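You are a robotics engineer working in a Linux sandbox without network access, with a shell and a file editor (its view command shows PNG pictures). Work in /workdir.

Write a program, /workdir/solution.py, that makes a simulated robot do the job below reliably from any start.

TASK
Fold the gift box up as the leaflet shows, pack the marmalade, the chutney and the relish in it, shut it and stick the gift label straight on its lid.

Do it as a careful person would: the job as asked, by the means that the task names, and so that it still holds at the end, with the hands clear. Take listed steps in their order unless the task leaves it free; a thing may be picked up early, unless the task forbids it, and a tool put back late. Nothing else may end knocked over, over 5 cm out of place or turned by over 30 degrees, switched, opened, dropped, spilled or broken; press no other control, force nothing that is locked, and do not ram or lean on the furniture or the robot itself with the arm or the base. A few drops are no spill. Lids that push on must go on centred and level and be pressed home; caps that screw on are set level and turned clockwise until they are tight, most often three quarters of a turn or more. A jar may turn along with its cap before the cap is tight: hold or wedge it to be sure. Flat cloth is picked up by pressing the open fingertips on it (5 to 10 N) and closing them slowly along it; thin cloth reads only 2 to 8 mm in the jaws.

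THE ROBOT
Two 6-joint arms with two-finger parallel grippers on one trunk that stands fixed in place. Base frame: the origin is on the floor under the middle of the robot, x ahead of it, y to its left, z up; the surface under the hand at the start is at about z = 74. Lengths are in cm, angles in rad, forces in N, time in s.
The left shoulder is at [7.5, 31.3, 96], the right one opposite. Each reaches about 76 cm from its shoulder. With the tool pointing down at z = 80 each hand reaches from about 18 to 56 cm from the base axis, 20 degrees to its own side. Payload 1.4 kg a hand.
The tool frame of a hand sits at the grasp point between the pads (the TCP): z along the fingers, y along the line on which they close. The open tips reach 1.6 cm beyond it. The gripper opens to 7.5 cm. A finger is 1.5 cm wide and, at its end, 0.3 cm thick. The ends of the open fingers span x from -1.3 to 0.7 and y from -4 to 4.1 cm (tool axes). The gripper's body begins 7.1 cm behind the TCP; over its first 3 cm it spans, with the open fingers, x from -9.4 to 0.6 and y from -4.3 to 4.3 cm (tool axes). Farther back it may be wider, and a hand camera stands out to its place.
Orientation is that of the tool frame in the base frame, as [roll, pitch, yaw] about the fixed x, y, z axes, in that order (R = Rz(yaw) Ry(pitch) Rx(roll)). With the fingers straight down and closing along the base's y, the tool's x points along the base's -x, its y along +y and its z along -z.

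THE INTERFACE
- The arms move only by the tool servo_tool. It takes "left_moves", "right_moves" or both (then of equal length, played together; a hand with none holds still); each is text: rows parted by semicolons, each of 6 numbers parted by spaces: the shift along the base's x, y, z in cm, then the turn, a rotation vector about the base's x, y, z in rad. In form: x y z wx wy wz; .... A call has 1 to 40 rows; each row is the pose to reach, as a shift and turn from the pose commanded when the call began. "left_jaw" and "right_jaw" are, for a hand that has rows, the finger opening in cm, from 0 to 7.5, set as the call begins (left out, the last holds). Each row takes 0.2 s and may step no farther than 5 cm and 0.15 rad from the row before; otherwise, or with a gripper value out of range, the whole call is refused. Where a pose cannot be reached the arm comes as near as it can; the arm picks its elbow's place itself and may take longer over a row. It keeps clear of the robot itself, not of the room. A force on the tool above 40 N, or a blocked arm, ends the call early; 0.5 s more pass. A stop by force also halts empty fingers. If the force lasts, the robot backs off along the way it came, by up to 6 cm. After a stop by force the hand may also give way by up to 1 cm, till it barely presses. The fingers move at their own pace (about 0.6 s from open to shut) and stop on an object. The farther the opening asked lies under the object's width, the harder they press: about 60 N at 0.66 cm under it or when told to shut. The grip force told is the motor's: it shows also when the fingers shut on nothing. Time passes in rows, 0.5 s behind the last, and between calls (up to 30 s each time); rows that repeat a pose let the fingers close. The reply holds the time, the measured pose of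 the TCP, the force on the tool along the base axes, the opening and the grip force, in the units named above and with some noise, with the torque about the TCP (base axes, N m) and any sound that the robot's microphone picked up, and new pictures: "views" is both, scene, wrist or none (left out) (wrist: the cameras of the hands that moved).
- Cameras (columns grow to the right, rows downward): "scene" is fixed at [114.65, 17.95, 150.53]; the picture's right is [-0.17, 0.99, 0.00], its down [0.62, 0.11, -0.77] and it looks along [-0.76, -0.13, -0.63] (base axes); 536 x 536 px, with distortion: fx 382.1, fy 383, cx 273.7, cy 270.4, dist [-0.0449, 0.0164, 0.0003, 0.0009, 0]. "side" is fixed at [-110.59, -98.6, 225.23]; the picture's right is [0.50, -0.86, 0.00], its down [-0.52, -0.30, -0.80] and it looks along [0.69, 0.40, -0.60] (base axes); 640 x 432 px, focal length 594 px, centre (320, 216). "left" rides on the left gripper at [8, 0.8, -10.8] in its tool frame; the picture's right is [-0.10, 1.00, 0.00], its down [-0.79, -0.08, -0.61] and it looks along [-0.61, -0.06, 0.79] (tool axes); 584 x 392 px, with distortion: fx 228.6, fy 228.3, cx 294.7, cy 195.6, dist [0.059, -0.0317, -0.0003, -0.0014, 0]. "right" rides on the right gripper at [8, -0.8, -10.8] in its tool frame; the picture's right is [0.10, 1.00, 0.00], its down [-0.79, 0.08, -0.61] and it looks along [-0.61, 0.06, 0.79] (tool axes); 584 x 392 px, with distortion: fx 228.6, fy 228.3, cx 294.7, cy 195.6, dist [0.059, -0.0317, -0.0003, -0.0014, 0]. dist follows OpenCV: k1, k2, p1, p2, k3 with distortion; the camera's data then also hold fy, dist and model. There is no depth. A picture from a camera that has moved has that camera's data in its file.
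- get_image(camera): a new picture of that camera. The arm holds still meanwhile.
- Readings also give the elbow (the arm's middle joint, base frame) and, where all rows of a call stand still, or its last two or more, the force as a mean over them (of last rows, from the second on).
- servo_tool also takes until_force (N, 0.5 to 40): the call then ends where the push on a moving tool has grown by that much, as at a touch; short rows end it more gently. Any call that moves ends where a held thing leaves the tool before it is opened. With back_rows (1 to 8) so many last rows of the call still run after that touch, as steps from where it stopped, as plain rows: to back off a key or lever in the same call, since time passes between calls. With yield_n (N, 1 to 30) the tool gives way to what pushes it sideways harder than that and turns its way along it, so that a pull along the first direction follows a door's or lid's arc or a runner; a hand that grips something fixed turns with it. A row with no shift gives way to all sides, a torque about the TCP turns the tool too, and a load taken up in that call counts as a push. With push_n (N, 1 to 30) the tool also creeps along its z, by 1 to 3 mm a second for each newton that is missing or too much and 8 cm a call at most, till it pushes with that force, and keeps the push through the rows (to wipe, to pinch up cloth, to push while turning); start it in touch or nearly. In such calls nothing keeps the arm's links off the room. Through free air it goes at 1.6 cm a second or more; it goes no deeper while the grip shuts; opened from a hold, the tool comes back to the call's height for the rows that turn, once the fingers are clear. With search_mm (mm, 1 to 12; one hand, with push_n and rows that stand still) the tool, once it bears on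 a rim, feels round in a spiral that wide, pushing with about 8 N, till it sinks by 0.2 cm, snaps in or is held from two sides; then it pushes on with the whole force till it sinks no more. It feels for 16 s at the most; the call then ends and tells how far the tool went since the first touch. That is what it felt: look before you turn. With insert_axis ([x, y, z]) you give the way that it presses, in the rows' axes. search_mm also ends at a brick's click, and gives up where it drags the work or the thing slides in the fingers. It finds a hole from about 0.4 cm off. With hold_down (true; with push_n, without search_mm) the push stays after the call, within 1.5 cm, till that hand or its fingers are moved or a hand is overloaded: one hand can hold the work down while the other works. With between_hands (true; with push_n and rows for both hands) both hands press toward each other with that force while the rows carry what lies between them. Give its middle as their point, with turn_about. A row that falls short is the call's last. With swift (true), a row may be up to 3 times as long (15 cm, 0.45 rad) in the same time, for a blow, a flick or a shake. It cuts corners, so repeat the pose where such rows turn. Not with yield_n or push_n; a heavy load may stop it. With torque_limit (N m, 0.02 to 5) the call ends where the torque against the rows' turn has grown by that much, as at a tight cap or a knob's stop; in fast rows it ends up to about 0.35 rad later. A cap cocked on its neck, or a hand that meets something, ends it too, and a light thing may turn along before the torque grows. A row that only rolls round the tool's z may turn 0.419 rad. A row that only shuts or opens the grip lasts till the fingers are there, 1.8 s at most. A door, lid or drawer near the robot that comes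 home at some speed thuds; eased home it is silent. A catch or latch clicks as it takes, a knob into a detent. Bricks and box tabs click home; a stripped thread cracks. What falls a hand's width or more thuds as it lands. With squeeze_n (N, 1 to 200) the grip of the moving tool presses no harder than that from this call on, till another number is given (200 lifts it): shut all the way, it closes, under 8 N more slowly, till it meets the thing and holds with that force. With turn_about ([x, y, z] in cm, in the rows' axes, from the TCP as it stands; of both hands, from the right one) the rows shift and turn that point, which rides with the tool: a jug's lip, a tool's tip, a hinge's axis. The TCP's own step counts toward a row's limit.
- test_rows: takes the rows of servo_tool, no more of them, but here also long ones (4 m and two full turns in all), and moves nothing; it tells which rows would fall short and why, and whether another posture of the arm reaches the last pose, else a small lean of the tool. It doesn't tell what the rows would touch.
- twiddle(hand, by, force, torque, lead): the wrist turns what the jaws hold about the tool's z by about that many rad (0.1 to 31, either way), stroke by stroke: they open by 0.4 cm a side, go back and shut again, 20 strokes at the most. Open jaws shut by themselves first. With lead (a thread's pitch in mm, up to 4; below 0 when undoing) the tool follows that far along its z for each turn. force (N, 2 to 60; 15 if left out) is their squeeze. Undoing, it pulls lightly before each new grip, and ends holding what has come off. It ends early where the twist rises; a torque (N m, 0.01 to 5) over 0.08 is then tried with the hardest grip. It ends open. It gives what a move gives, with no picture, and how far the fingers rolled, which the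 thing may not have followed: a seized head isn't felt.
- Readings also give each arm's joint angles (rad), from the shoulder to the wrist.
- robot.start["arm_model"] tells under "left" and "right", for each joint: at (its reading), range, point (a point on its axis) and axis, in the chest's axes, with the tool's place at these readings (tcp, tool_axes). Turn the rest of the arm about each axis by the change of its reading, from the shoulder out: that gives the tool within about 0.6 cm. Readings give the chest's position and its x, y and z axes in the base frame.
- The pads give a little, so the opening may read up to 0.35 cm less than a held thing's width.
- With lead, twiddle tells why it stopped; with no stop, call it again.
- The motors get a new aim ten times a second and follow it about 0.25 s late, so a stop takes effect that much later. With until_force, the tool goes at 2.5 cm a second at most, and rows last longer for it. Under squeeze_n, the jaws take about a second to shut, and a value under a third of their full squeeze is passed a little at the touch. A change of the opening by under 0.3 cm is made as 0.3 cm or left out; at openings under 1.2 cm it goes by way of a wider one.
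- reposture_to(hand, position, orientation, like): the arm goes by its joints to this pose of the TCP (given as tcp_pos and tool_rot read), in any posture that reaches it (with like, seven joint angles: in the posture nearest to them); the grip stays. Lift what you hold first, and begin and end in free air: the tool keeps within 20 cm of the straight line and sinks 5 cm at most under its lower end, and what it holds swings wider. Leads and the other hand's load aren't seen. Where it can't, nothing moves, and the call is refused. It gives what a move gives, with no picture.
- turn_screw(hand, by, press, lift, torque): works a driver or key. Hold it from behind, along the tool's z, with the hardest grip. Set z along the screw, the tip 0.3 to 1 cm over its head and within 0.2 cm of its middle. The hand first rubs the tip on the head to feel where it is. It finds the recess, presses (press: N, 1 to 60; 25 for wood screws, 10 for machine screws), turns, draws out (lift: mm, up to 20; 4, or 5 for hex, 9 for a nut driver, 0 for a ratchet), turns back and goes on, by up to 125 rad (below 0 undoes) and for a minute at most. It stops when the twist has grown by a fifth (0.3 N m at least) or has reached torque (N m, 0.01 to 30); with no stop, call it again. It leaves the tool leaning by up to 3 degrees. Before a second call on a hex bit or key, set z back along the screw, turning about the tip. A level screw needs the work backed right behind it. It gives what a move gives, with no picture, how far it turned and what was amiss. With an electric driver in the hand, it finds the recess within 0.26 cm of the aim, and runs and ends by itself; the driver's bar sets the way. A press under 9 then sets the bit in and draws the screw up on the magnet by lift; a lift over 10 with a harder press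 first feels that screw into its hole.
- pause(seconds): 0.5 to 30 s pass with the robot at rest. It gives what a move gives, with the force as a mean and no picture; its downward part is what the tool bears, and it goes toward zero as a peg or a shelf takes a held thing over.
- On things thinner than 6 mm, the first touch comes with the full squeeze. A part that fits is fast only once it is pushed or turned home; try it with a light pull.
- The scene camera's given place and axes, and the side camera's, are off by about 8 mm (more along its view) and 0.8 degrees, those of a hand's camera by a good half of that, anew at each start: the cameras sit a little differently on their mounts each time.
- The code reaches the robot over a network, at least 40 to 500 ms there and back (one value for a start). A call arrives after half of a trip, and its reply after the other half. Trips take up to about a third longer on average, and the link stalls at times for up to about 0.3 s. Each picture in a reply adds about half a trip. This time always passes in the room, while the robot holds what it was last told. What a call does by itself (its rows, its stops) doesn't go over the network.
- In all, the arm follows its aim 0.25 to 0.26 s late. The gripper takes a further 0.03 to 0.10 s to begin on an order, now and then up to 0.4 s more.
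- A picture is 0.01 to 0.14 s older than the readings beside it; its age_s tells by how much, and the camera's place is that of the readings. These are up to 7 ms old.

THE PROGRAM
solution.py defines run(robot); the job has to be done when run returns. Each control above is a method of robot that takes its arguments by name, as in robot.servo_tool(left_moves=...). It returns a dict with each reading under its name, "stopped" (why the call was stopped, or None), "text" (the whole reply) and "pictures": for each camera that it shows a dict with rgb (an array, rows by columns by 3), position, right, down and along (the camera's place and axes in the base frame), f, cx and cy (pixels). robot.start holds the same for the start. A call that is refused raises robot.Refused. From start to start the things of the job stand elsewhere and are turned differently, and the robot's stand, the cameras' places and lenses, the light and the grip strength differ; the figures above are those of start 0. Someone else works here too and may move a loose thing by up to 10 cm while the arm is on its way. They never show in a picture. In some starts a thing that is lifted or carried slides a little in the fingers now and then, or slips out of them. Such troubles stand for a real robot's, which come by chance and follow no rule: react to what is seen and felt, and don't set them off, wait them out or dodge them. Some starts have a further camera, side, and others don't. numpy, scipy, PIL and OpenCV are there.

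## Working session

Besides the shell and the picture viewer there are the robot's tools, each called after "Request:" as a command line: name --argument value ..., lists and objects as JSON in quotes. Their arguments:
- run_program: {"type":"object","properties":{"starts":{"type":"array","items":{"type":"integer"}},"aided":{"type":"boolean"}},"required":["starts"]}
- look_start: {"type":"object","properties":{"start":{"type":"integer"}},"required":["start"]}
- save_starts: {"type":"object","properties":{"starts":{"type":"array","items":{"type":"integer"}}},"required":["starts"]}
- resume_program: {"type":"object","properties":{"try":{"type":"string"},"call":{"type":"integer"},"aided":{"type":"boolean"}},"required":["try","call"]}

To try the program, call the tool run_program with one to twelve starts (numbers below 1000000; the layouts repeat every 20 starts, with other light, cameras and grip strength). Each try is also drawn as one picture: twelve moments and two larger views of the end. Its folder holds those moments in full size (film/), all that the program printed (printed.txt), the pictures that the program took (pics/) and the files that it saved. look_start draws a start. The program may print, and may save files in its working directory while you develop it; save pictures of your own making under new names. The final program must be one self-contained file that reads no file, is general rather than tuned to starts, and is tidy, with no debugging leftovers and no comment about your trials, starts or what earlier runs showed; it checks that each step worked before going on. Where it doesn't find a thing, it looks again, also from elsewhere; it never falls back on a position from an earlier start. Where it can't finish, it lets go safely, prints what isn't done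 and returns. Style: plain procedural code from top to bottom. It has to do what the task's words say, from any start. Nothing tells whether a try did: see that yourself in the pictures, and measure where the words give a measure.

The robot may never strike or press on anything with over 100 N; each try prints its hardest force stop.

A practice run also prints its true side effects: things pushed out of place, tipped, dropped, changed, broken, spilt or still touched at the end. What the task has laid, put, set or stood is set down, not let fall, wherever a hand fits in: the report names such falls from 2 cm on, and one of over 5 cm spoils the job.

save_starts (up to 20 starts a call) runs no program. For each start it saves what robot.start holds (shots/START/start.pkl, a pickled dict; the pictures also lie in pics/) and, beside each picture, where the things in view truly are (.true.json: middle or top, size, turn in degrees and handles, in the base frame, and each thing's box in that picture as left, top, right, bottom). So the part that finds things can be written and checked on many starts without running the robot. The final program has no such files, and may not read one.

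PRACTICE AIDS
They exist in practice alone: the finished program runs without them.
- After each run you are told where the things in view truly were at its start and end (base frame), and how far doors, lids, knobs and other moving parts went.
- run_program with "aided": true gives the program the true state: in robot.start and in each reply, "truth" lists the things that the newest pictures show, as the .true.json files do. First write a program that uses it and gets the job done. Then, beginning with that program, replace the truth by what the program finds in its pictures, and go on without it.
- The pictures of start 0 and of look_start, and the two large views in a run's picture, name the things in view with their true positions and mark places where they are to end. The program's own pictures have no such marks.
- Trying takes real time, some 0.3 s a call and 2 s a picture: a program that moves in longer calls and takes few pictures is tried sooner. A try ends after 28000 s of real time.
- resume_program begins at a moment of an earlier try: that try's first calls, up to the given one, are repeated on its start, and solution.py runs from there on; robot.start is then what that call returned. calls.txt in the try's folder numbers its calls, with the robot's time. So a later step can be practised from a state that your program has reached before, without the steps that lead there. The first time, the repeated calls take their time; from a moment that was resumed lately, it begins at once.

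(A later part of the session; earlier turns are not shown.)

View /workdir/v/a.png

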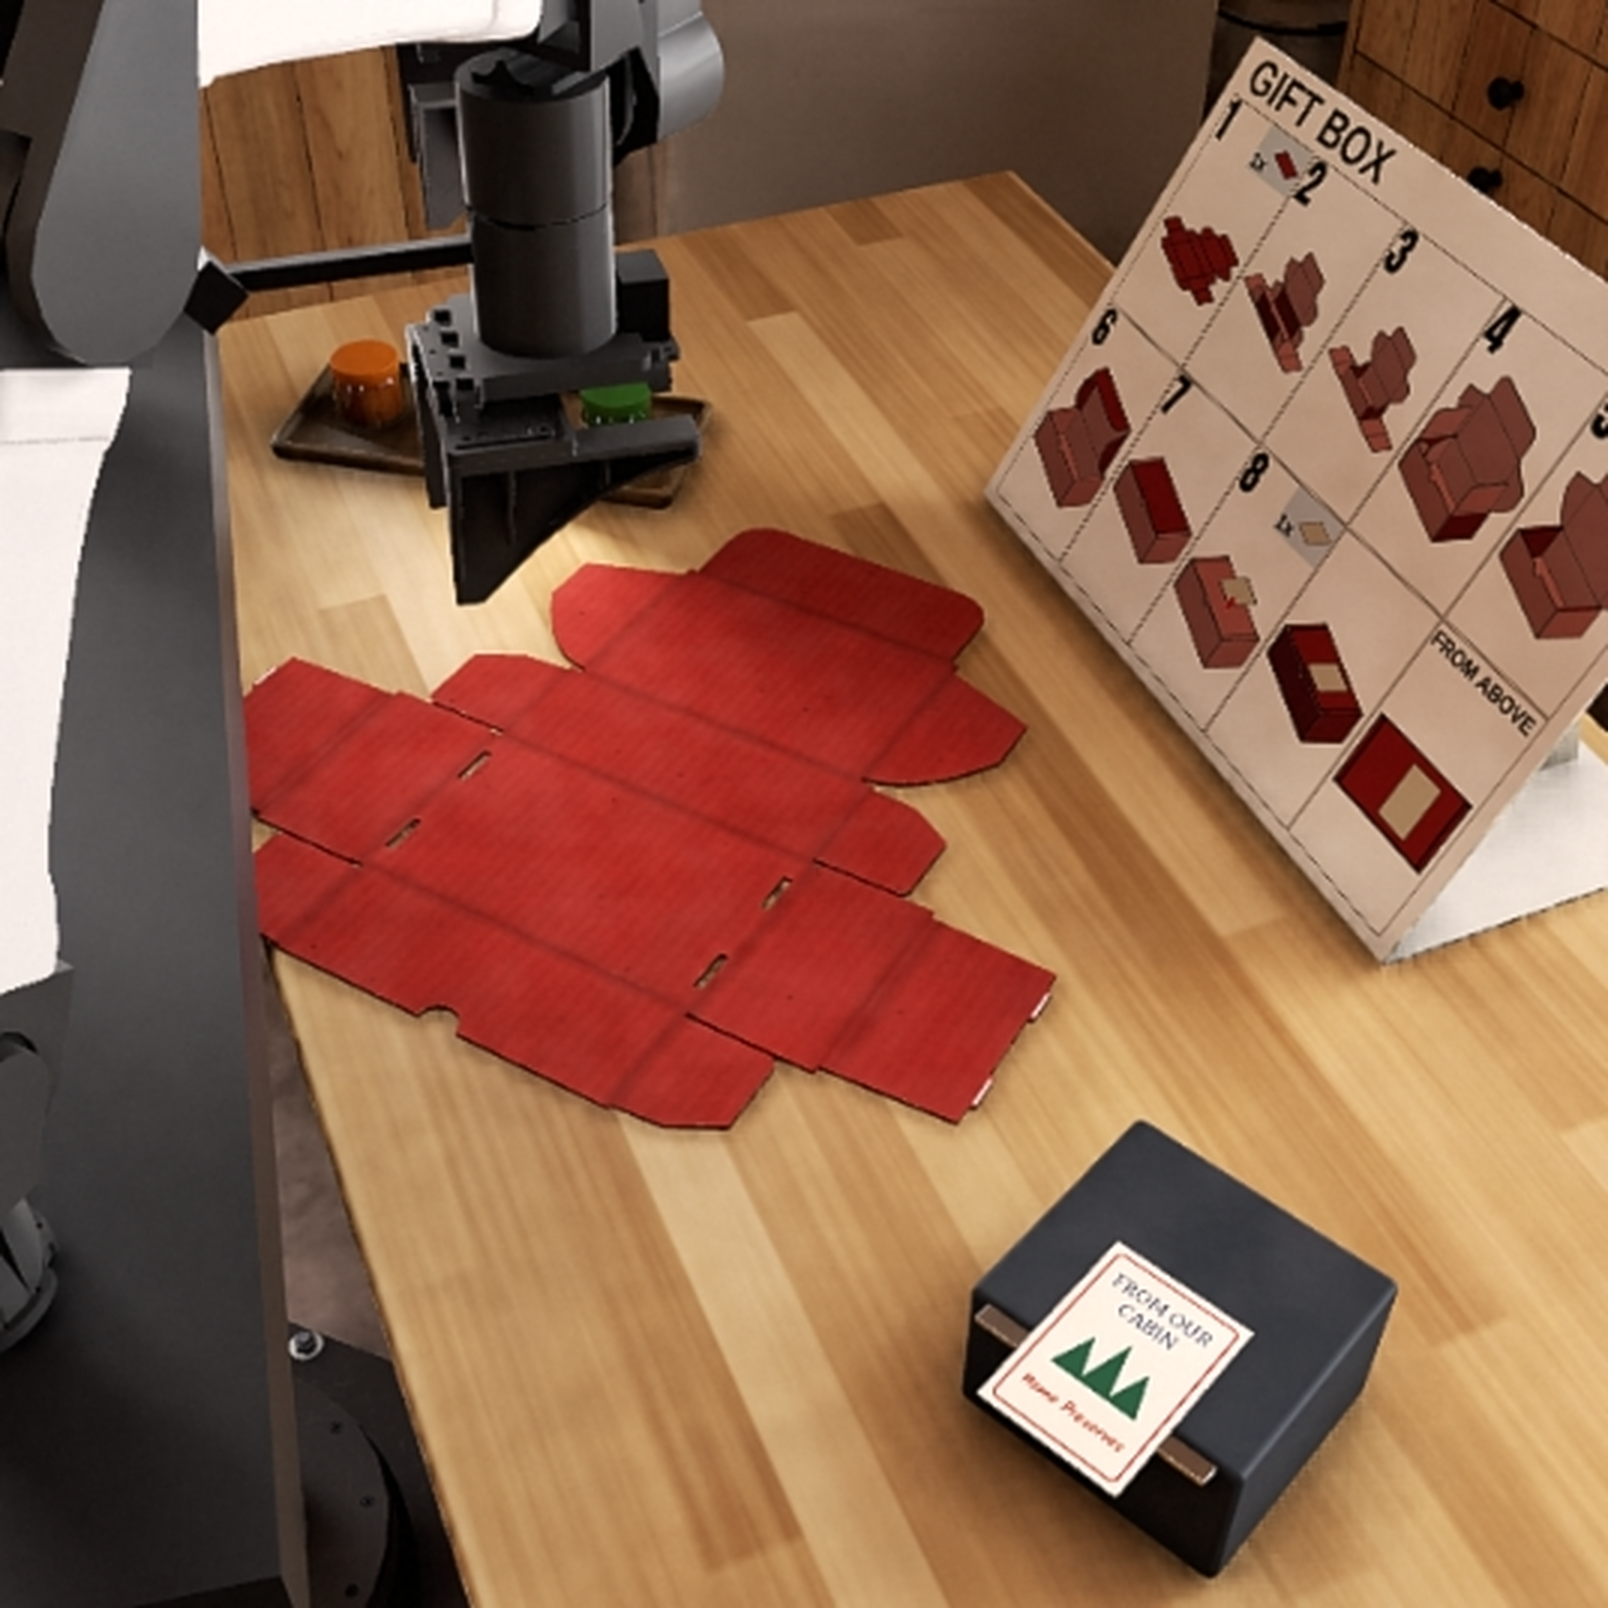

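```bash
cd /workdir; cat > geom_dump.py <<'E'
import json,glob,pickle
import numpy as np
acc={}
for i in range(20):
    T={}
    for f in glob.glob(f'shots/{i}/pics/*.true.json'):
        for t in json.load(open(f))['things']: T[t['name']]=t
    b=T['gift box']; c=np.array(b['centre']); 
    a=np.radians(b['yaw']+90)
    ex=np.array([np.cos(a),np.sin(a),0]); ey=np.cross([0,0,1],ex); R=np.array([ex,ey,[0,0,1]])
    for n,t in T.items():
        for k in ['centre','pivot','top']:
            if k in t and n.startswith('gift box'): acc.setdefault((n,k),[]).append(R@(np.array(t[k])-c))
        if 'handles' in t: acc.setdefault((n,'handle'),[]).append(R@(np.array(t['handles'][0])-c))
    for n in ['label feeder','jar tray','gift box lid','gift box tuck flap','gift box left lid wing','gift box left inner wall']:
        if n in T and (n,) not in acc or (n in T and n in ('label feeder','jar tray')): print(i,T[n]); acc[(n,)]=[[0,0,0]]
for k,v in sorted(acc.items()): 
    if len(k)>1: print(k,len(v),np.round(np.mean(v,0),2),np.round(np.std(v,0),2))
E
python3 geom_dump.py
python3 -c "
from PIL import Image
W=Image.new('RGB',(1800,1000))
for k,(i,b) in enumerate([(1,(300,110,536,380)),(13,(20,90,310,330))]):
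    im=Image.open(f'shots/{i}/pics/000_scene.png').crop(b); W.paste(im.resize((900,int(900*im.size[1]/im.size[0])),Image.LANCZOS),(900*k,0))
W.save('v/a.png')
"
```

```text
1 {'name': 'jar tray', 'centre': [40.6, 28.2, 74.6], 'size': [11.0, 26.0, 1.3], 'yaw': 131.0, 'tilt': 0, 'foot_top_z': [74.0, 75.3], 'box': [316, 60, 465, 217]}
1 {'name': 'gift box left lid wing', 'centre': [46.8, -0.6, 74.1], 'handles': [[47.3, 2.0, 74.1]], 'moves': 'turns', 'axis': [0.97, 0.25, 0.0], 'pivot': [47.2, -2.9, 74.1], 'now': 0.0, 'shut_open': [90.0, 0.0], 'box': [189, 174, 243, 206]}
1 {'name': 'gift box left inner wall', 'centre': [27.4, 3.8, 74.1], 'handles': [[26.8, 6.1, 74.1]], 'moves': 'turns', 'axis': [0.97, 0.25, 0.0], 'pivot': [28.2, 0.7, 74.1], 'now': 0.0, 'shut_open': [90.0, 0.0], 'box': [163, 0, 258, 117]}
2 {'name': 'jar tray', 'centre': [33.9, 22.4, 74.6], 'size': [11.0, 26.0, 1.3], 'yaw': -30.0, 'tilt': 0, 'foot_top_z': [74.0, 75.3], 'box': [302, -25, 522, 164]}
2 {'name': 'gift box lid', 'centre': [42.1, -5.6, 74.1], 'moves': 'turns', 'axis': [0.4, -0.91, 0.0], 'pivot': [37.0, -7.8, 74.1], 'now': -0.0, 'shut_open': [90.0, 0.0], 'box': [146, 100, 281, 202]}
3 {'name': 'jar tray', 'centre': [30.8, 23.6, 74.6], 'size': [11.0, 26.0, 1.3], 'yaw': 104.0, 'tilt': 0, 'foot_top_z': [74.0, 75.3], 'box': [274, -40, 409, 148]}
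6 {'name': 'label feeder', 'centre': [57.3, -36.9, 77.7], 'size': [12.0, 11.8, 7.5], 'yaw': -80.0, 'tilt': 0, 'foot_top_z': [74.0, 81.5], 'box': [-28, 196, 84, 263]}
6 {'name': 'jar tray', 'centre': [47.7, 32.5, 74.6], 'size': [11.0, 26.0, 1.3], 'yaw': -83.0, 'tilt': 0, 'foot_top_z': [74.0, 75.3], 'box': [319, 77, 398, 216]}
8 {'name': 'label feeder', 'centre': [58.3, -45.5, 77.7], 'size': [12.0, 11.8, 7.5], 'yaw': -60.0, 'tilt': 0, 'foot_top_z': [74.0, 81.5]}
8 {'name': 'jar tray', 'centre': [55.9, 26.0, 74.6], 'size': [11.0, 26.0, 1.3], 'yaw': -119.0, 'tilt': 0, 'foot_top_z': [74.0, 75.3], 'box': [137, 174, 217, 270]}
11 {'name': 'jar tray', 'centre': [42.7, 32.8, 74.6], 'size': [11.0, 26.0, 1.3], 'yaw': -86.0, 'tilt': 0, 'foot_top_z': [74.0, 75.3], 'box': [66, 122, 200, 245]}
12 {'name': 'label feeder', 'centre': [48.0, -31.9, 77.7], 'size': [12.0, 11.8, 7.5], 'yaw': -40.0, 'tilt': 0, 'foot_top_z': [74.0, 81.5]}
12 {'name': 'jar tray', 'centre': [39.3, 37.9, 74.6], 'size': [11.0, 26.0, 1.3], 'yaw': 83.0, 'tilt': 0, 'foot_top_z': [74.0, 75.3], 'box': [97, 126, 200, 246]}
12 {'name': 'gift box tuck flap', 'centre': [49.2, -5.0, 74.1], 'handles': [[51.2, -5.7, 74.1]], 'moves': 'turns', 'axis': [-0.34, -0.94, 0.0], 'pivot': [46.4, -4.0, 74.1], 'now': -0.0, 'shut_open': [90.0, 0.0], 'box': [-40, 237, 25, 266]}
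14 {'name': 'jar tray', 'centre': [35.1, 30.3, 74.6], 'size': [11.0, 26.0, 1.3], 'yaw': -36.0, 'tilt': 0, 'foot_top_z': [74.0, 75.3], 'box': [280, -39, 504, 158]}
16 {'name': 'jar tray', 'centre': [35.3, 26.1, 74.6], 'size': [11.0, 26.0, 1.3], 'yaw': -144.0, 'tilt': 0, 'foot_top_z': [74.0, 75.3], 'box': [289, -3, 480, 174]}
19 {'name': 'jar tray', 'centre': [32.3, 36.6, 74.6], 'size': [11.0, 26.0, 1.3], 'yaw': -116.0, 'tilt': 0, 'foot_top_z': [74.0, 75.3], 'box': [304, -19, 471, 192]}
('gift box', 'centre') 20 [0. 0. 0.] [0. 0. 0.]
('gift box back wall', 'centre') 16 [8.94 0.   0.  ] [0.05 0.07 0.  ]
('gift box back wall', 'pivot') 16 [5.67 0.01 0.  ] [0.04 0.05 0.  ]
('gift box front wall', 'centre') 17 [-8.87 -0.    0.  ] [0.05 0.07 0.  ]
('gift box front wall', 'pivot') 17 [-5.64 -0.    0.  ] [0.04 0.04 0.  ]
('gift box inside', 'top') 20 [ 0.4 -0.   0.2] [0.03 0.04 0.  ]
('gift box left back ear', 'centre') 12 [ 8.75 12.01  0.  ] [0.09 0.05 0.  ]
('gift box left back ear', 'handle') 12 [ 8.37 13.96  0.  ] [0.1  0.08 0.  ]
('gift box left back ear', 'pivot') 12 [8.97 9.5  0.  ] [0.07 0.07 0.  ]
('gift box left front ear', 'centre') 13 [-8.75 12.    0.  ] [0.07 0.05 0.  ]
('gift box left front ear', 'handle') 13 [-8.36 13.94  0.  ] [0.09 0.04 0.  ]
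('gift box left front ear', 'pivot') 13 [-8.96  9.49  0.  ] [0.07 0.06 0.  ]
('gift box left inner wall', 'centre') 9 [-0.04 20.2   0.  ] [0.12 0.04 0.  ]
('gift box left inner wall', 'handle') 9 [-0.05 22.64  0.  ] [0.11 0.04 0.  ]
('gift box left inner wall', 'pivot') 9 [-0.04 16.98  0.  ] [0.1  0.04 0.  ]
('gift box left lid wing', 'centre') 8 [17.67 11.1   0.  ] [0.08 0.11 0.  ]
('gift box left lid wing', 'handle') 8 [18.8 13.5  0. ] [0.08 0.12 0.  ]
('gift box left lid wing', 'pivot') 8 [17.48  8.71  0.  ] [0.07 0.09 0.  ]
('gift box left outer wall', 'centre') 15 [ 0.   13.11  0.  ] [0.08 0.04 0.  ]
('gift box left outer wall', 'pivot') 15 [0.01 9.82 0.  ] [0.05 0.05 0.  ]
('gift box left wall top', 'centre') 13 [1.000e-02 1.667e+01 0.000e+00] [0.1  0.05 0.  ]
('gift box left wall top', 'pivot') 13 [-0.   16.33  0.  ] [0.1  0.03 0.  ]
('gift box lid', 'centre') 5 [17.64 -0.04  0.  ] [0.04 0.11 0.  ]
('gift box lid', 'pivot') 5 [12.13 -0.02  0.  ] [0.03 0.08 0.  ]
('gift box right back ear', 'centre') 12 [  8.73 -12.01   0.  ] [0.09 0.07 0.  ]
('gift box right back ear', 'handle') 12 [  8.35 -13.95   0.  ] [0.07 0.05 0.  ]
('gift box right back ear', 'pivot') 12 [ 8.96 -9.49  0.  ] [0.08 0.07 0.  ]
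('gift box right front ear', 'centre') 16 [ -8.75 -12.     0.  ] [0.07 0.06 0.  ]
('gift box right front ear', 'handle') 16 [ -8.35 -13.95   0.  ] [0.09 0.06 0.  ]
('gift box right front ear', 'pivot') 16 [-8.97 -9.49  0.  ] [0.06 0.07 0.  ]
('gift box right inner wall', 'centre') 12 [-1.000e-02 -2.021e+01  0.000e+00] [0.11 0.04 0.  ]
('gift box right inner wall', 'handle') 12 [-1.000e-02 -2.265e+01  0.000e+00] [0.12 0.03 0.  ]
('gift box right inner wall', 'pivot') 12 [  0.   -17.01   0.  ] [0.1  0.04 0.  ]
('gift box right lid wing', 'centre') 4 [ 17.64 -11.15   0.  ] [0.04 0.1  0.  ]
('gift box right lid wing', 'handle') 4 [ 18.78 -13.54   0.  ] [0.08 0.12 0.  ]
('gift box right lid wing', 'pivot') 4 [17.48 -8.72  0.  ] [0.04 0.09 0.  ]
('gift box right outer wall', 'centre') 16 [ -0.   -13.11   0.  ] [0.09 0.04 0.  ]
('gift box right outer wall', 'pivot') 16 [ 0.02 -9.84  0.  ] [0.07 0.04 0.  ]
('gift box right wall top', 'centre') 15 [-1.000e-02 -1.669e+01  0.000e+00] [0.1  0.04 0.  ]
('gift box right wall top', 'pivot') 15 [ -0.   -16.34   0.  ] [0.1  0.03 0.  ]
('gift box tuck flap', 'centre') 1 [26.1  -0.08  0.  ] [0. 0. 0.]
('gift box tuck flap', 'handle') 1 [28.22 -0.05  0.  ] [0. 0. 0.]
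('gift box tuck flap', 'pivot') 1 [23.13 -0.1   0.  ] [0. 0. 0.]
```

View /workdir/v/a.png

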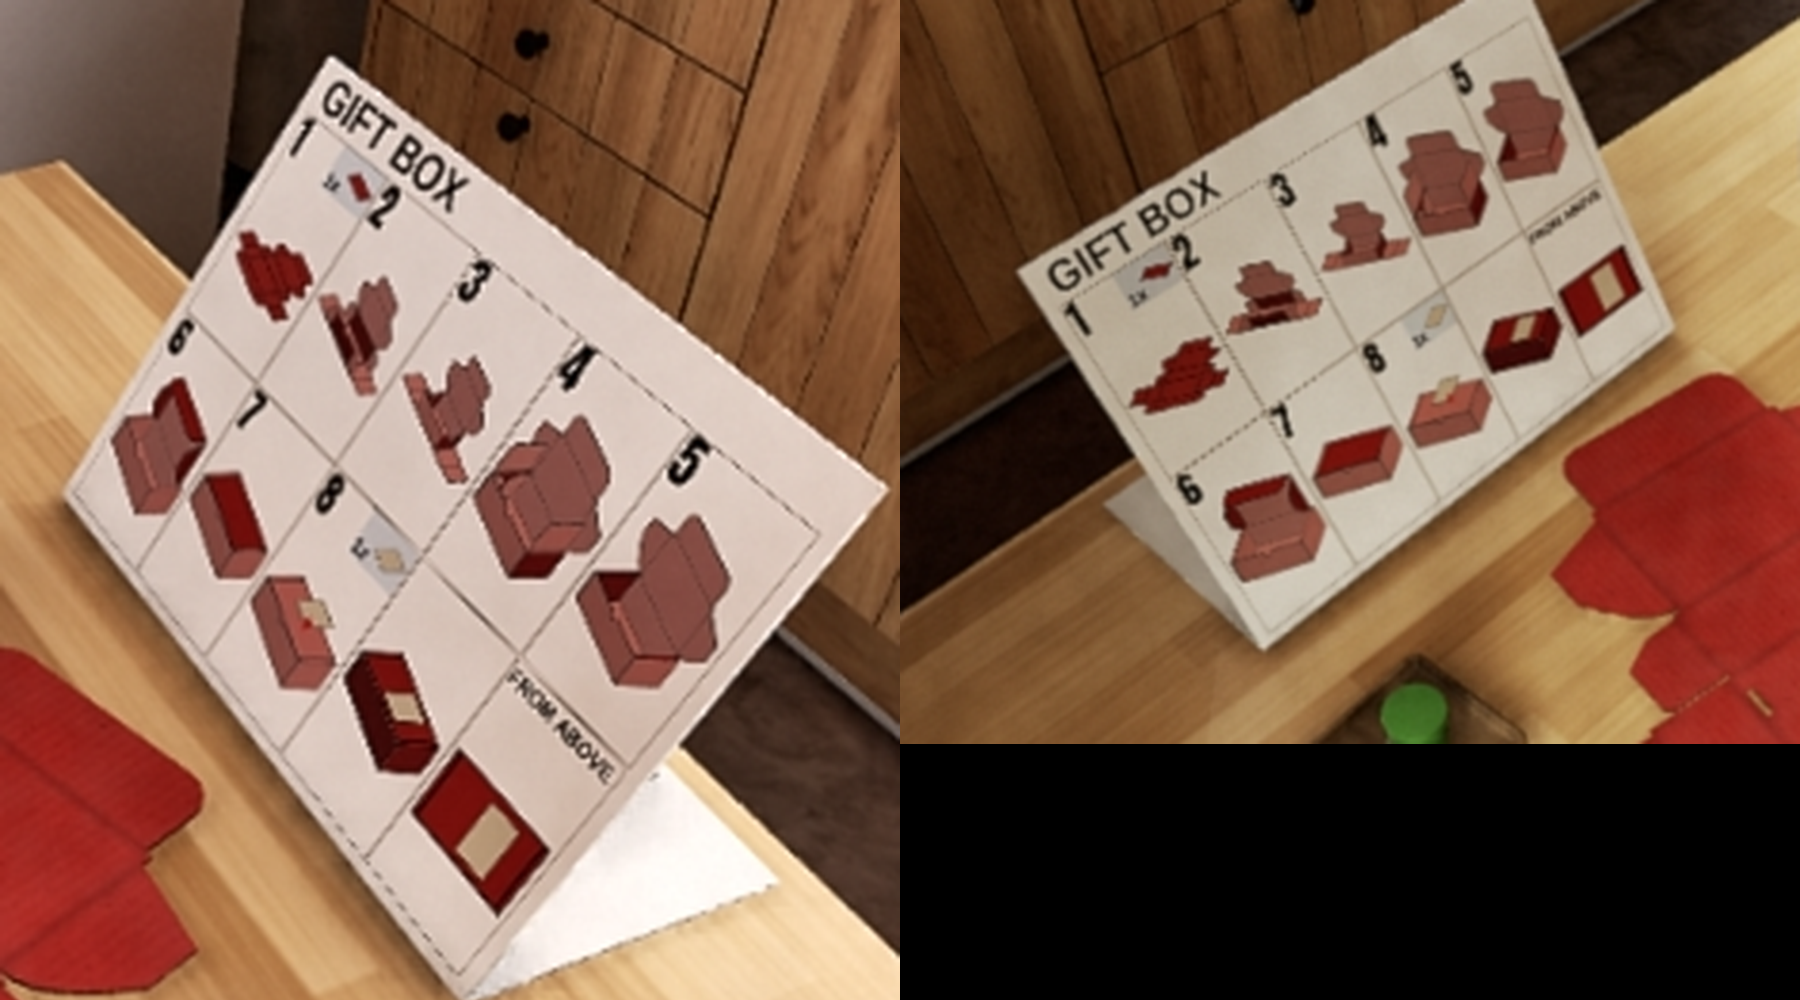

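```bash
cd /workdir; mkdir -p dev; cat > dev/kin.py <<'E'
import numpy as np
from scipy.spatial.transform import Rotation as Rot

def rotvec(v): return Rot.from_rotvec(v).as_matrix()
def logrot(R): return Rot.from_matrix(R).as_rotvec()
def rpy(a): return Rot.from_euler('xyz', a).as_matrix()
def pose(R, p):
    T = np.eye(4); T[:3, :3] = R; T[:3, 3] = p; return T
E
python3 - <<'E'
import pickle, numpy as np, sys
sys.path.insert(0,'dev')
from kin import *
np.set_printoptions(precision=3,suppress=True)
for st in [0,5]:
  s=pickle.load(open(f'shots/{st}/start.pkl','rb'))
  print(s['chest position'],s['chest axes'])
  for h in ['left','right']:
    m=s['arm_model'][h]
    # bring to the zero configuration
    P=np.array(m['point']);A=np.array(m['axis']);T=pose(np.array(m['tool_axes']).T,m['tcp'])
    q=np.array(m['at']); q0=np.array([0,0,0,np.pi/2,0,np.pi/2,0])
    for j in [6,5,4,3,1,0]:
        R=rotvec(A[j]/np.linalg.norm(A[j])*(q0[j]-q[j]))
        G=pose(R,P[j]-R@P[j]); T=G@T
        for k in range(j+1,7): P[k]=R@(P[k]-P[j])+P[j]; A[k]=R@A[k]
    print(h);print(np.c_[P,A]);print(T)
E
```

```text
[0.03, 0.0, 95.99] [[1.0, -0.0004, 0.0], [0.0004, 1.0, 0.0], [0.0, 0.0, 1.0]]
left
[[ 6.    30.    -4.09   0.     0.    -1.   ]
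 [ 8.004 29.995  0.    -0.     1.     0.   ]
 [ 8.004 29.995  0.     0.     0.     0.   ]
 [ 8.003 29.997 26.402 -0.     1.     0.   ]
 [32.499 29.996 32.401 -0.     1.     0.   ]
 [39.905 30.003 36.35   0.    -0.     1.   ]
 [43.429 30.006 32.4   -1.    -0.    -0.   ]]
[[-0.    -0.     1.    56.535]
 [ 0.     1.     0.    30.005]
 [-1.     0.     0.    28.006]
 [ 0.     0.     0.     1.   ]]
right
[[  6.    -30.     -4.09    0.      0.      1.   ]
 [  7.995 -29.997   0.      0.      1.      0.   ]
 [  7.995 -29.997   0.      0.      0.      0.   ]
 [  7.995 -30.002  26.402   0.      1.     -0.   ]
 [ 32.495 -29.995  32.403   0.      1.     -0.   ]
 [ 39.893 -30.008  36.356   0.     -0.     -1.   ]
 [ 43.425 -29.998  32.405   1.     -0.      0.   ]]
[[  0.      0.      1.     56.523]
 [  0.      1.     -0.    -30.002]
 [ -1.      0.      0.     28.006]
 [  0.      0.      0.      1.   ]]
[0.01, -0.01, 95.98] [[1.0, 0.0003, 0.0], [-0.0003, 1.0, 0.0], [0.0, 0.0, 1.0]]
left
[[ 6.    30.    -4.09   0.     0.    -1.   ]
 [ 8.002 30.     0.     0.     1.     0.   ]
 [ 8.002 30.     0.     0.     0.     0.   ]
 [ 8.003 30.    26.4    0.     1.     0.   ]
 [32.499 29.996 32.405  0.     1.     0.   ]
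 [39.902 29.998 36.356 -0.    -0.     1.   ]
 [43.43  29.998 32.407 -1.     0.    -0.   ]]
[[ 0.     0.     1.    56.536]
 [ 0.     1.    -0.    29.995]
 [-1.     0.     0.    28.004]
 [ 0.     0.     0.     1.   ]]
right
[[  6.    -30.     -4.09    0.      0.      1.   ]
 [  7.998 -29.995   0.     -0.      1.      0.   ]
 [  7.998 -29.995   0.      0.      0.      0.   ]
 [  8.002 -30.     26.398  -0.      1.     -0.   ]
 [ 32.504 -29.997  32.401  -0.      1.     -0.   ]
 [ 39.908 -30.003  36.353  -0.     -0.     -1.   ]
 [ 43.434 -30.007  32.398   1.     -0.     -0.   ]]
[[ -0.      0.      1.     56.533]
 [  0.      1.     -0.    -30.006]
 [ -1.      0.     -0.     27.995]
 [  0.      0.      0.      1.   ]]
```

```bash
cd /workdir; cat > dev/kin.py <<'E'
import numpy as np
import cv2
from scipy.spatial.transform import Rotation as Rot
from scipy.optimize import least_squares

np.set_printoptions(precision=2, suppress=True, linewidth=160)
SIDE = {'left': 1, 'right': -1}
D = np.pi / 180

def rotvec(v): return cv2.Rodrigues(np.asarray(v, float))[0]
def logrot(R): return Rot.from_matrix(R).as_rotvec()
def rpy(a): return Rot.from_euler('xyz', a).as_matrix()
def rx(a): return rotvec([a, 0, 0])
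def ry(a): return rotvec([0, a, 0])
def rz(a): return rotvec([0, 0, a])
def unit(v): return np.asarray(v, float) / np.linalg.norm(v)
def wrap(a): return (a + np.pi) % (2 * np.pi) - np.pi
def pose(R, p):
    T = np.eye(4); T[:3, :3] = R; T[:3, 3] = p; return T
def inv(T): return pose(T[:3, :3].T, -T[:3, :3].T @ T[:3, 3])
def apply(T, p): return np.asarray(p, float) @ T[:3, :3].T + T[:3, 3]

DOWN = np.diag([-1., 1., -1.])
Q_LO = np.array([-2.583, -1.536, 0.035, -1.536, 0.035, -2.059])
Q_HI = np.array([3.019, 2.059, 3.054, 1.536, 3.107, 2.059])

def links(hand, q):
    """Frames of the six joints and of the tool; each joint turns about AXES[j] in its frame."""
    s = SIDE[hand]
    T1 = pose(rz(-s * q[0]), [6, 30 * s, 96])
    T2 = T1 @ pose(ry(q[1]), [2, 0, 0])
    T3 = T2 @ pose(ry(q[2] - np.pi / 2), [0, 0, 26.4])
    T4 = T3 @ pose(ry(q[3]), [24.5, 0, 6])
    T5 = T4 @ pose(rz(s * (q[4] - np.pi / 2)), [7.4, 0, 0])
    T6 = T5 @ pose(rx(-s * q[5]), [0, 0, 0])
    return [T1, T2, T3, T4, T5, T6, T6 @ pose(ry(np.pi / 2), [16.63, 0, -4.4])]

def fk(hand, q): return links(hand, q)[-1]

def jac(hand, q):
    s = SIDE[hand]; L = links(hand, q); J = np.zeros((6, 6))
    for j, a in enumerate([(0, 0, -s), (0, 1, 0), (0, 1, 0), (0, 1, 0), (0, 0, s), (-s, 0, 0)]):
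        w = L[j][:3, :3] @ a
        J[:3, j] = np.cross(w, L[6][:3, 3] - L[j][:3, 3]); J[3:, j] = w
    return J

def ik(hand, T):
    """Joint angles for a tool pose, and the least margin to a limit (below 0: out of reach)."""
    s = SIDE[hand]
    W = apply(T, [-4.4, 0, -16.63]) - [6, 30 * s, 96]
    yaw = np.arctan2(W[1], W[0])
    R = rz(-yaw) @ T[:3, :3] @ ry(-np.pi / 2)
    pitch = np.arctan2(-R[2, 0], R[0, 0])
    if pitch < -np.pi / 2: pitch += 2 * np.pi
    side = np.arcsin(np.clip(R[1, 0], -1, 1))
    M = rz(-side) @ ry(-pitch) @ R
    roll = np.arctan2(M[2, 1], M[1, 1])
    r = np.hypot(W[0], W[1]) - 2 - 7.4 * np.cos(pitch); h = W[2] + 7.4 * np.sin(pitch)
    a, b, d = 26.4, np.hypot(24.5, 6), np.hypot(r, h)
    bend = np.arccos(np.clip((d * d - a * a - b * b) / (2 * a * b), -1, 1))
    q2 = np.arctan2(r, h) - np.arctan2(b * np.sin(bend), a + b * np.cos(bend))
    q3 = bend + np.arctan2(6, 24.5)
    q = np.array([-s * yaw, q2, q3, pitch - q2 - q3 + np.pi / 2, np.pi / 2 + s * side, -s * roll])
    margin = min((q - Q_LO).min(), (Q_HI - q).min(), (a + b - d) / 10)
    return q, margin

def joints(r, hand): return np.delete(np.array(r[hand + '_joint angles']), 2)
def read_pose(r, hand): return pose(rpy(r[hand + '_tool_rot']), r[hand + '_tcp_pos'])
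def cam_pose(p): return pose(np.array([p['right'], p['down'], p['along']]).T, p['position'])
def cam_k(p): return np.array([[p['f'], 0, p['cx']], [0, p.get('fy', p['f']), p['cy']], [0, 0, 1.]]), np.array(p.get('dist', np.zeros(5)), float)
def project(p, C, X):
    K, dist = cam_k(p)
    c = apply(inv(C), np.reshape(X, (-1, 3)))
    z = np.maximum(c[:, 2], 1e-3)
    x, y = c[:, 0] / z, c[:, 1] / z
    r2 = np.minimum(x * x + y * y, 2.6)
    k = 1 + dist[0] * r2 + dist[1] * r2 ** 2 + dist[4] * r2 ** 3
    u = x * k + 2 * dist[2] * x * y + dist[3] * (r2 + 2 * x * x)
    v = y * k + dist[2] * (r2 + 2 * y * y) + 2 * dist[3] * x * y
    return np.c_[K[0, 0] * u + K[0, 2], K[1, 1] * v + K[1, 2]]
def rays(p, C, uv):
    K, dist = cam_k(p)
    n = cv2.undistortPointsIter(np.reshape(uv, (-1, 1, 2)).astype(float), K, dist, None, None, (3, 30, 1e-8))[:, 0]
    return np.c_[n, np.ones(len(n))] @ C[:3, :3].T
def on_plane(p, C, uv, z):
    d = rays(p, C, uv)
    return C[:3, 3] + d * ((z - C[2, 3]) / d[:, 2:3])
E
python3 - <<'E'
import pickle, numpy as np, sys
sys.path.insert(0,'dev')
from kin import *
for st in [0,5,8]:
  s=pickle.load(open(f'shots/{st}/start.pkl','rb'))
  for h in ['left','right']:
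    q=joints(s,h); T=read_pose(s,h); F=fk(h,q)
    print(F[:3,3]-T[:3,3], logrot(F[:3,:3]@T[:3,:3].T)/D, (ik(h,T)[0]-q)/D, (inv(T)@cam_pose(s['pictures'][h]))[:3].ravel(), s['pictures'][h]['dist'], s['pictures'][h]['cx'])
E
cat > dev/base.py <<'E'
import pickle, time
G = {}

def begin(robot):
    G.update(robot=robot, r=robot.start, log=[], cmd={}, n=0)
    for h in SIDE: G['cmd'][h] = read_pose(robot.start, h)

def note(r, **kw):
    G['r'] = r
    e = {k: v for k, v in r.items() if k != 'pictures'}
    e['pictures'] = {c: dict(p) for c, p in r.get('pictures', {}).items()}
    e['cmd'] = {h: T.copy() for h, T in G['cmd'].items()}; e['args'] = kw
    G['log'].append(e)

def dump():
    pickle.dump(G['log'], open('log.pkl', 'wb'))

def between(A, B, t):
    return pose(rotvec(t * logrot(B[:3, :3] @ A[:3, :3].T)) @ A[:3, :3], A[:3, 3] + t * (B[:3, 3] - A[:3, 3]))

def go(left=None, right=None, step=3.0, turn=0.12, rest=1, views='none', **kw):
    way = {h: (w if isinstance(w, list) else [w]) for h, w in (('left', left), ('right', right)) if w is not None}
    rows = {h: [] for h in way}; at = {h: G['cmd'][h] for h in way}
    for i in range(max(len(w) for w in way.values())):
        to = {h: w[min(i, len(w) - 1)] for h, w in way.items()}
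        n = max(1, *[int(np.ceil(max(np.linalg.norm(to[h][:3, 3] - at[h][:3, 3]) / step, np.linalg.norm(logrot(to[h][:3, :3] @ at[h][:3, :3].T)) / turn))) for h in way])
        for h in way: rows[h] += [between(at[h], to[h], (k + 1) / n) for k in range(n)]
        at = to
    for h in way:
        rows[h] += [rows[h][-1]] * rest
        m = min(ik(h, T)[1] for T in rows[h])
        if m < 0: print('!! out of reach', h, round(m, 2))
    n = len(rows[h])
    for i in range(0, n, 40):
        args = dict(kw)
        for h in way:
            C = G['cmd'][h]
            args[h + '_moves'] = '; '.join(' '.join('%.4f' % v for v in np.r_[T[:3, 3] - C[:3, 3], logrot(T[:3, :3] @ C[:3, :3].T)]) for T in rows[h][i:i + 40])
        if views != 'none' and i + 40 >= n: args['views'] = views
        r = G['robot'].servo_tool(**args)
        for h in way: G['cmd'][h] = read_pose(r, h) if r['stopped'] else rows[h][i:i + 40][-1]
        note(r, **args)
        if r['stopped']: print('STOP', r['stopped']); break
    return r

def snap(c):
    r = G['robot'].get_image(camera=c); old = G['r']; note(r, cam=c); G['r'] = {**old, **r}
    return r['pictures'][c]

def show(h, tag=''):
    r = G['r']; T = read_pose(r, h); C = G['cmd'][h]
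    print(tag, h, 'pos', T[:3, 3], 'lag', T[:3, 3] - C[:3, 3], 'dq', (joints(r, h) - ik(h, C)[0]) / D, 'F', np.array(r[h + '_wrist_force']), 'gap', r[h + '_finger_gap'])

def tool(yaw=0, pitch=0, roll=0):
    """Tool leaning so that its tip points 'pitch' degrees ahead along heading 'yaw', rolled about its own axis."""
    return rz(yaw * D) @ ry(-pitch * D) @ DOWN @ rz(roll * D)
E
cat > dev/e1.py <<'E'
def run(robot):
    begin(robot)
    try:
        print(robot.start.keys())
        r = go(right=pose(tool(10, 50), [42, -22, 98]), left=pose(tool(-30, 0), [30, 25, 96]), views='wrist'); show('right'); show('left')
        print(r['text']); print(r.keys())
        r = go(right=pose(tool(5, 75), [54, -23, 102]), views='wrist'); show('right')
        r = go(right=pose(tool(5, 60), [54, -30, 92]), views='wrist'); show('right')
        # one hand looks at the other
        go(right=pose(tool(10, 30), [36, -22, 98]))
        go(right=pose(tool(0, 0), [32, -8, 92]), left=pose(tool(-90, 70), [34, 8, 103]), right_jaw=0, views='wrist'); show('right'); show('left')
        go(right=pose(tool(0, 0, -90), [34, -10, 92]), views='wrist'); snap('left')
        go(right=pose(tool(0, 0, -90), [34, -10, 92]), right_jaw=7.5, rest=4); r = snap('left')
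        print(G['r']['text'])
        snap('scene')
    finally:
        dump()
E
cat dev/kin.py dev/base.py dev/e1.py > solution.py
```

```text
[-0.05  0.   -0.01] [ 0.   -0.    0.02] [ 0.05  0.08 -0.15  0.07 -0.    0.03] [ -0.1   -0.79  -0.61   7.86   1.    -0.08  -0.06   0.77  -0.    -0.61   0.79 -10.73] [ 0.06 -0.03 -0.   -0.    0.  ] 294.7
[ 0.02 -0.01  0.02] [ 0.02 -0.07  0.03] [ 0.02  0.04  0.01  0.02 -0.03  0.05] [  0.1   -0.79  -0.61   8.07   1.     0.08   0.06  -0.94  -0.    -0.61   0.79 -10.64] [ 0.06 -0.03 -0.   -0.    0.  ] 294.7
[-0.01 -0.01 -0.03] [0.05 0.1  0.14] [-0.04  0.01 -0.09  0.07 -0.12 -0.18] [ -0.1   -0.79  -0.61   7.84   1.    -0.08  -0.06   0.74  -0.    -0.61   0.79 -10.77] [ 0.06 -0.03 -0.   -0.    0.  ] 294.7
[ 0.02 -0.01 -0.01] [-0.07 -0.03  0.02] [ 0.   -0.06  0.08 -0.05 -0.07  0.03] [  0.1   -0.79  -0.61   8.04   1.     0.08   0.06  -0.91   0.    -0.61   0.79 -10.65] [ 0.06 -0.03 -0.   -0.    0.  ] 294.7
[-0.01  0.03  0.03] [ 0.13 -0.04  0.03] [ 0.02  0.09 -0.04  0.06 -0.08 -0.01] [ -0.1   -0.79  -0.61   7.86   1.    -0.08  -0.06   0.75  -0.    -0.61   0.79 -10.76] [ 0.06 -0.03 -0.   -0.    0.  ] 294.7
[ 0.    0.03 -0.02] [0.02 0.02 0.09] [-0.06  0.02 -0.07  0.02  0.01  0.03] [  0.1   -0.79  -0.61   8.06   1.     0.08   0.06  -0.92   0.    -0.61   0.79 -10.61] [ 0.06 -0.03 -0.   -0.    0.  ] 294.7
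```

Request:
run_program --starts '[0]' --aided true

```text
start 0: the program ran to its end; ended at 18 s after 10 calls; force stops 0; side effects: none; picture: runs/002_start0/film.png
truly, at the start (base frame, cm): gift box middle [30.9, -8.1, 74.1], turned -78.0 degrees; marmalade middle [43.5, 37.0, 76.7], turned -167.0 degrees; gift box inside top [31.3, -8.0, 74.3], turned -78.0 degrees; chutney middle [46.7, 29.4, 76.7], turned -158.0 degrees; relish middle [49.8, 21.9, 76.7], turned -149.0 degrees; gift label middle [39.3, -45.5, 81.5], turned -129.0 degrees; gift box front wall middle [22.3, -10.0, 74.1], turned to 0.0 degrees (shut 90.0, open 0.0); gift box right front ear middle [25.0, -21.7, 74.1], turned to -0.0 degrees (shut 90.0, open 0.0); gift box left front ear middle [19.8, 1.8, 74.1], turned to -0.0 degrees (shut 90.0, open 0.0); gift box right outer wall middle [33.8, -20.9, 74.1], turned to -0.0 degrees (shut 90.0, open 0.0); gift box left outer wall middle [28.1, 4.7, 74.1], turned to -0.0 degrees (shut 90.0, open 0.0); gift box back wall middle [39.7, -6.1, 74.1], turned to -0.0 degrees (shut 90.0, open 0.0); gift box right wall top middle [34.5, -24.4, 74.1], turned to 0.0 degrees (shut 90.0, open 0.0); gift box left wall top middle [27.4, 8.2, 74.1], turned to 0.0 degrees (shut 90.0, open 0.0); gift box right back ear middle [42.1, -17.9, 74.1], turned to 0.0 degrees (shut 90.0, open 0.0); gift box left back ear middle [36.9, 5.5, 74.1], turned to 0.0 degrees (shut 90.0, open 0.0)
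truly, at the end (base frame, cm): gift box middle [30.9, -8.1, 74.1], turned -78.0 degrees; marmalade middle [43.5, 37.0, 76.7], turned -167.0 degrees; gift box inside top [31.3, -8.0, 74.3], turned -78.0 degrees; chutney middle [46.7, 29.4, 76.7], turned -158.0 degrees; relish middle [49.8, 21.9, 76.7], turned -149.0 degrees; gift label middle [39.3, -45.5, 81.5], turned -129.0 degrees; gift box back wall middle [39.7, -6.1, 74.1], turned to -0.0 degrees (shut 90.0, open 0.0); gift box right outer wall middle [33.8, -20.9, 74.1], turned to -0.0 degrees (shut 90.0, open 0.0); gift box front wall middle [22.3, -10.0, 74.1], turned to 0.0 degrees (shut 90.0, open 0.0); gift box right back ear middle [42.1, -17.9, 74.1], turned to 0.0 degrees (shut 90.0, open 0.0); gift box right wall top middle [34.5, -24.4, 74.1], turned to 0.0 degrees (shut 90.0, open 0.0); gift box right front ear middle [25.0, -21.7, 74.1], turned to -0.0 degrees (shut 90.0, open 0.0); gift box lid middle [48.2, -4.3, 74.1], turned to -0.0 degrees (shut 90.0, open 0.0); gift box left outer wall middle [28.1, 4.7, 74.1], turned to -0.0 degrees (shut 90.0, open 0.0); gift box left back ear middle [36.9, 5.5, 74.1], turned to 0.0 degrees (shut 90.0, open 0.0); gift box right lid wing middle [50.6, -15.1, 74.1], turned to 0.0 degrees (shut 90.0, open 0.0)
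truly, parts that move: gift box front wall turns from 90 (shut) to 0 (open) degrees: 0 at the start, 0 to 0 on the way, 0 at the end; gift box right front ear turns from 90 (shut) to 0 (open) degrees: -0 at the start, -0 to -0 on the way, -0 at the end; gift box left front ear turns from 90 (shut) to 0 (open) degrees: -0 at the start, -0 to -0 on the way, -0 at the end; gift box right outer wall turns from 90 (shut) to 0 (open) degrees: -0 at the start, -0 to -0 on the way, -0 at the end; gift box left outer wall turns from 90 (shut) to 0 (open) degrees: -0 at the start, -0 to -0 on the way, -0 at the end; gift box back wall turns from 90 (shut) to 0 (open) degrees: -0 at the start, -0 to -0 on the way, -0 at the end; gift box right wall top turns from 90 (shut) to 0 (open) degrees: 0 at the start, 0 to 0 on the way, 0 at the end; gift box left wall top turns from 90 (shut) to 0 (open) degrees: 0 at the start, 0 to 0 on the way, 0 at the end
dict_keys(['stopped', 'text', 'time_s', 'left_tcp_pos', 'left_tool_rot', 'left_wrist_force', 'left_ft_torque', 'left_finger_gap', 'left_finger_force', 'left_joint angles', 'left_elbow', 'right_tcp_pos', 'right_tool_rot', 'right_wrist_force', 'right_ft_torque', 'right_finger_gap', 'right_finger_force', 'right_joint angles', 'right_elbow', 'chest position', 'chest axes', 'truth', 'pictures', 'arm_model'])
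 right pos [ 41.87 -21.98  97.7 ] lag [-0.13  0.02 -0.3 ] dq [ 0.24  0.92 -1.17  1.8   0.63  0.87] F [2.9 1.9 1.5] gap 7.49
 left pos [29.85 25.12 95.82] lag [-0.15  0.12 -0.18] dq [-0.13 -0.    0.45 -0.09 -0.1  -0.9 ] F [-0.3  1.2 -1.5] gap 7.49
time_s: 2.8
left_tcp_pos: [29.85, 25.12, 95.82]
left_tool_rot: [-3.138, -0.006, 2.604]
left_wrist_force: [-0.3, 1.2, -1.5]
left_ft_torque: [-0.04, 0.0, -0.09]
left_finger_gap: 7.49
left_finger_force: 0.0
left_joint angles: [0.251, 0.061, 0.0, 1.85, 1.237, 1.569, -0.286]
left_elbow: [9.5, 29.1, 122.41]
right_tcp_pos: [41.87, -21.98, 97.7]
right_tool_rot: [3.138, 0.845, -2.985]
right_wrist_force: [2.9, 1.9, 1.5]
right_ft_torque: [-0.03, 0.12, -0.06]
right_finger_gap: 7.49
right_finger_force: 0.0
right_joint angles: [0.239, -0.19, 0.0, 2.197, 0.29, 1.628, 0.054]
right_elbow: [3.11, -30.7, 121.92]
left joints allow a turn about the tool's z of: [1.745, -2.443]
right joints allow a turn about the tool's z of: [2.094, -2.094]
chest position: [0.03, 0.0, 95.99]
chest axes: [[1.0, 0.0, 0.0], [0.0, 1.0, 0.0], [0.0, 0.0, 1.0]]
dict_keys(['stopped', 'text', 'time_s', 'left_tcp_pos', 'left_tool_rot', 'left_wrist_force', 'left_ft_torque', 'left_finger_gap', 'left_finger_force', 'left_joint angles', 'left_elbow', 'right_tcp_pos', 'right_tool_rot', 'right_wrist_force', 'right_ft_torque', 'right_finger_gap', 'right_finger_force', 'right_joint angles', 'right_elbow', "left joints allow a turn about the tool's z of", "right joints allow a turn about the tool's z of", 'chest position', 'chest axes', 'truth', 'pictures'])
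 right pos [ 53.1  -22.65 100.97] lag [-0.9   0.35 -1.03] dq [ 0.15 -0.75  1.5   1.29 -1.09  0.77] F [-4.6 -0.6 -0.4] gap 7.49
 right pos [ 53.63 -29.89  92.08] lag [-0.37  0.11  0.08] dq [ 0.32 -0.88  1.62 -1.39  0.71  0.67] F [-5.1  0.1 -0.7] gap 7.49
 right pos [32.11 -8.52 91.96] lag [ 0.11 -0.52 -0.04] dq [-0.37 -1.08  1.4  -1.04  0.7  -1.  ] F [-4.6 -2.5 -1.2] gap 0.0
 left pos [ 34.26   8.46 103.37] lag [0.26 0.46 0.37] dq [-0.42 -0.61 -1.04  1.48  1.75  0.65] F [0.  1.4 1.3] gap 7.49
taken
```

```bash
cd /workdir; ls -R runs/002_start0 | head -70; cat runs/002_start0/calls.txt | cut -c1-200; cat > dev/mont.py <<'E'
import sys
from PIL import Image, ImageDraw
def mont(files, out, cols=3, scale=1.0, crop=None):
    ims=[Image.open(f).convert('RGB') if isinstance(f,str) else Image.fromarray(f) for f in files]
    if crop: ims=[i.crop(crop) for i in ims]
    ims=[i.resize((int(i.size[0]*scale),int(i.size[1]*scale)),Image.LANCZOS) for i in ims]
    w=max(i.size[0] for i in ims);h=max(i.size[1] for i in ims)
    W=Image.new('RGB',(w*min(cols,len(ims)),h*((len(ims)+cols-1)//cols)))
    for k,i in enumerate(ims):
        W.paste(i,((k%cols)*w,(k//cols)*h))
        t=files[k].split('/')[-1] if isinstance(files[k],str) else str(k)
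        d=ImageDraw.Draw(W); d.rectangle([(k%cols)*w,(k//cols)*h,(k%cols)*w+7*len(t),(k//cols)*h+12],fill='black'); d.text(((k%cols)*w+2,(k//cols)*h),t,fill='yellow')
    W.save(out)
if __name__=='__main__':
    mont(sys.argv[3:],'v/a.png',int(sys.argv[1]),float(sys.argv[2]))
E
python3 dev/mont.py 3 1.1 runs/002_start0/pics/00[1-9]*.png
```

```text
runs/002_start0:
calls.txt
film
film.png
log.pkl
pics
printed.txt
solution.py

runs/002_start0/film:
00_0s.png
01_0s.png
02_7s.png
03_7s.png
04_12s.png
05_12s.png
06_18s.png
07_18s.png
08_18s.png
09_18s.png
10_18s.png
11_18s.png

runs/002_start0/pics:
000_left.json
000_left.png
000_right.json
000_right.png
000_scene.json
000_scene.png
000_side.json
000_side.png
001_left.json
001_left.png
001_right.json
001_right.png
002_right.json
002_right.png
003_right.json
003_right.png
006_left.json
006_left.png
006_right.json
006_right.png
008_right.json
008_right.png
009_left.json
009_left.png
012_left.json
012_left.png
013_scene.json
013_scene.png
1 2.8 s servo_tool
2 4.8 s servo_tool
3 6.7 s servo_tool
4 8.9 s servo_tool
5 12.5 s servo_tool
6 16.1 s servo_tool
7 16.2 s get_image
8 18.2 s servo_tool
9 18.3 s get_image
10 18.4 s get_image
```

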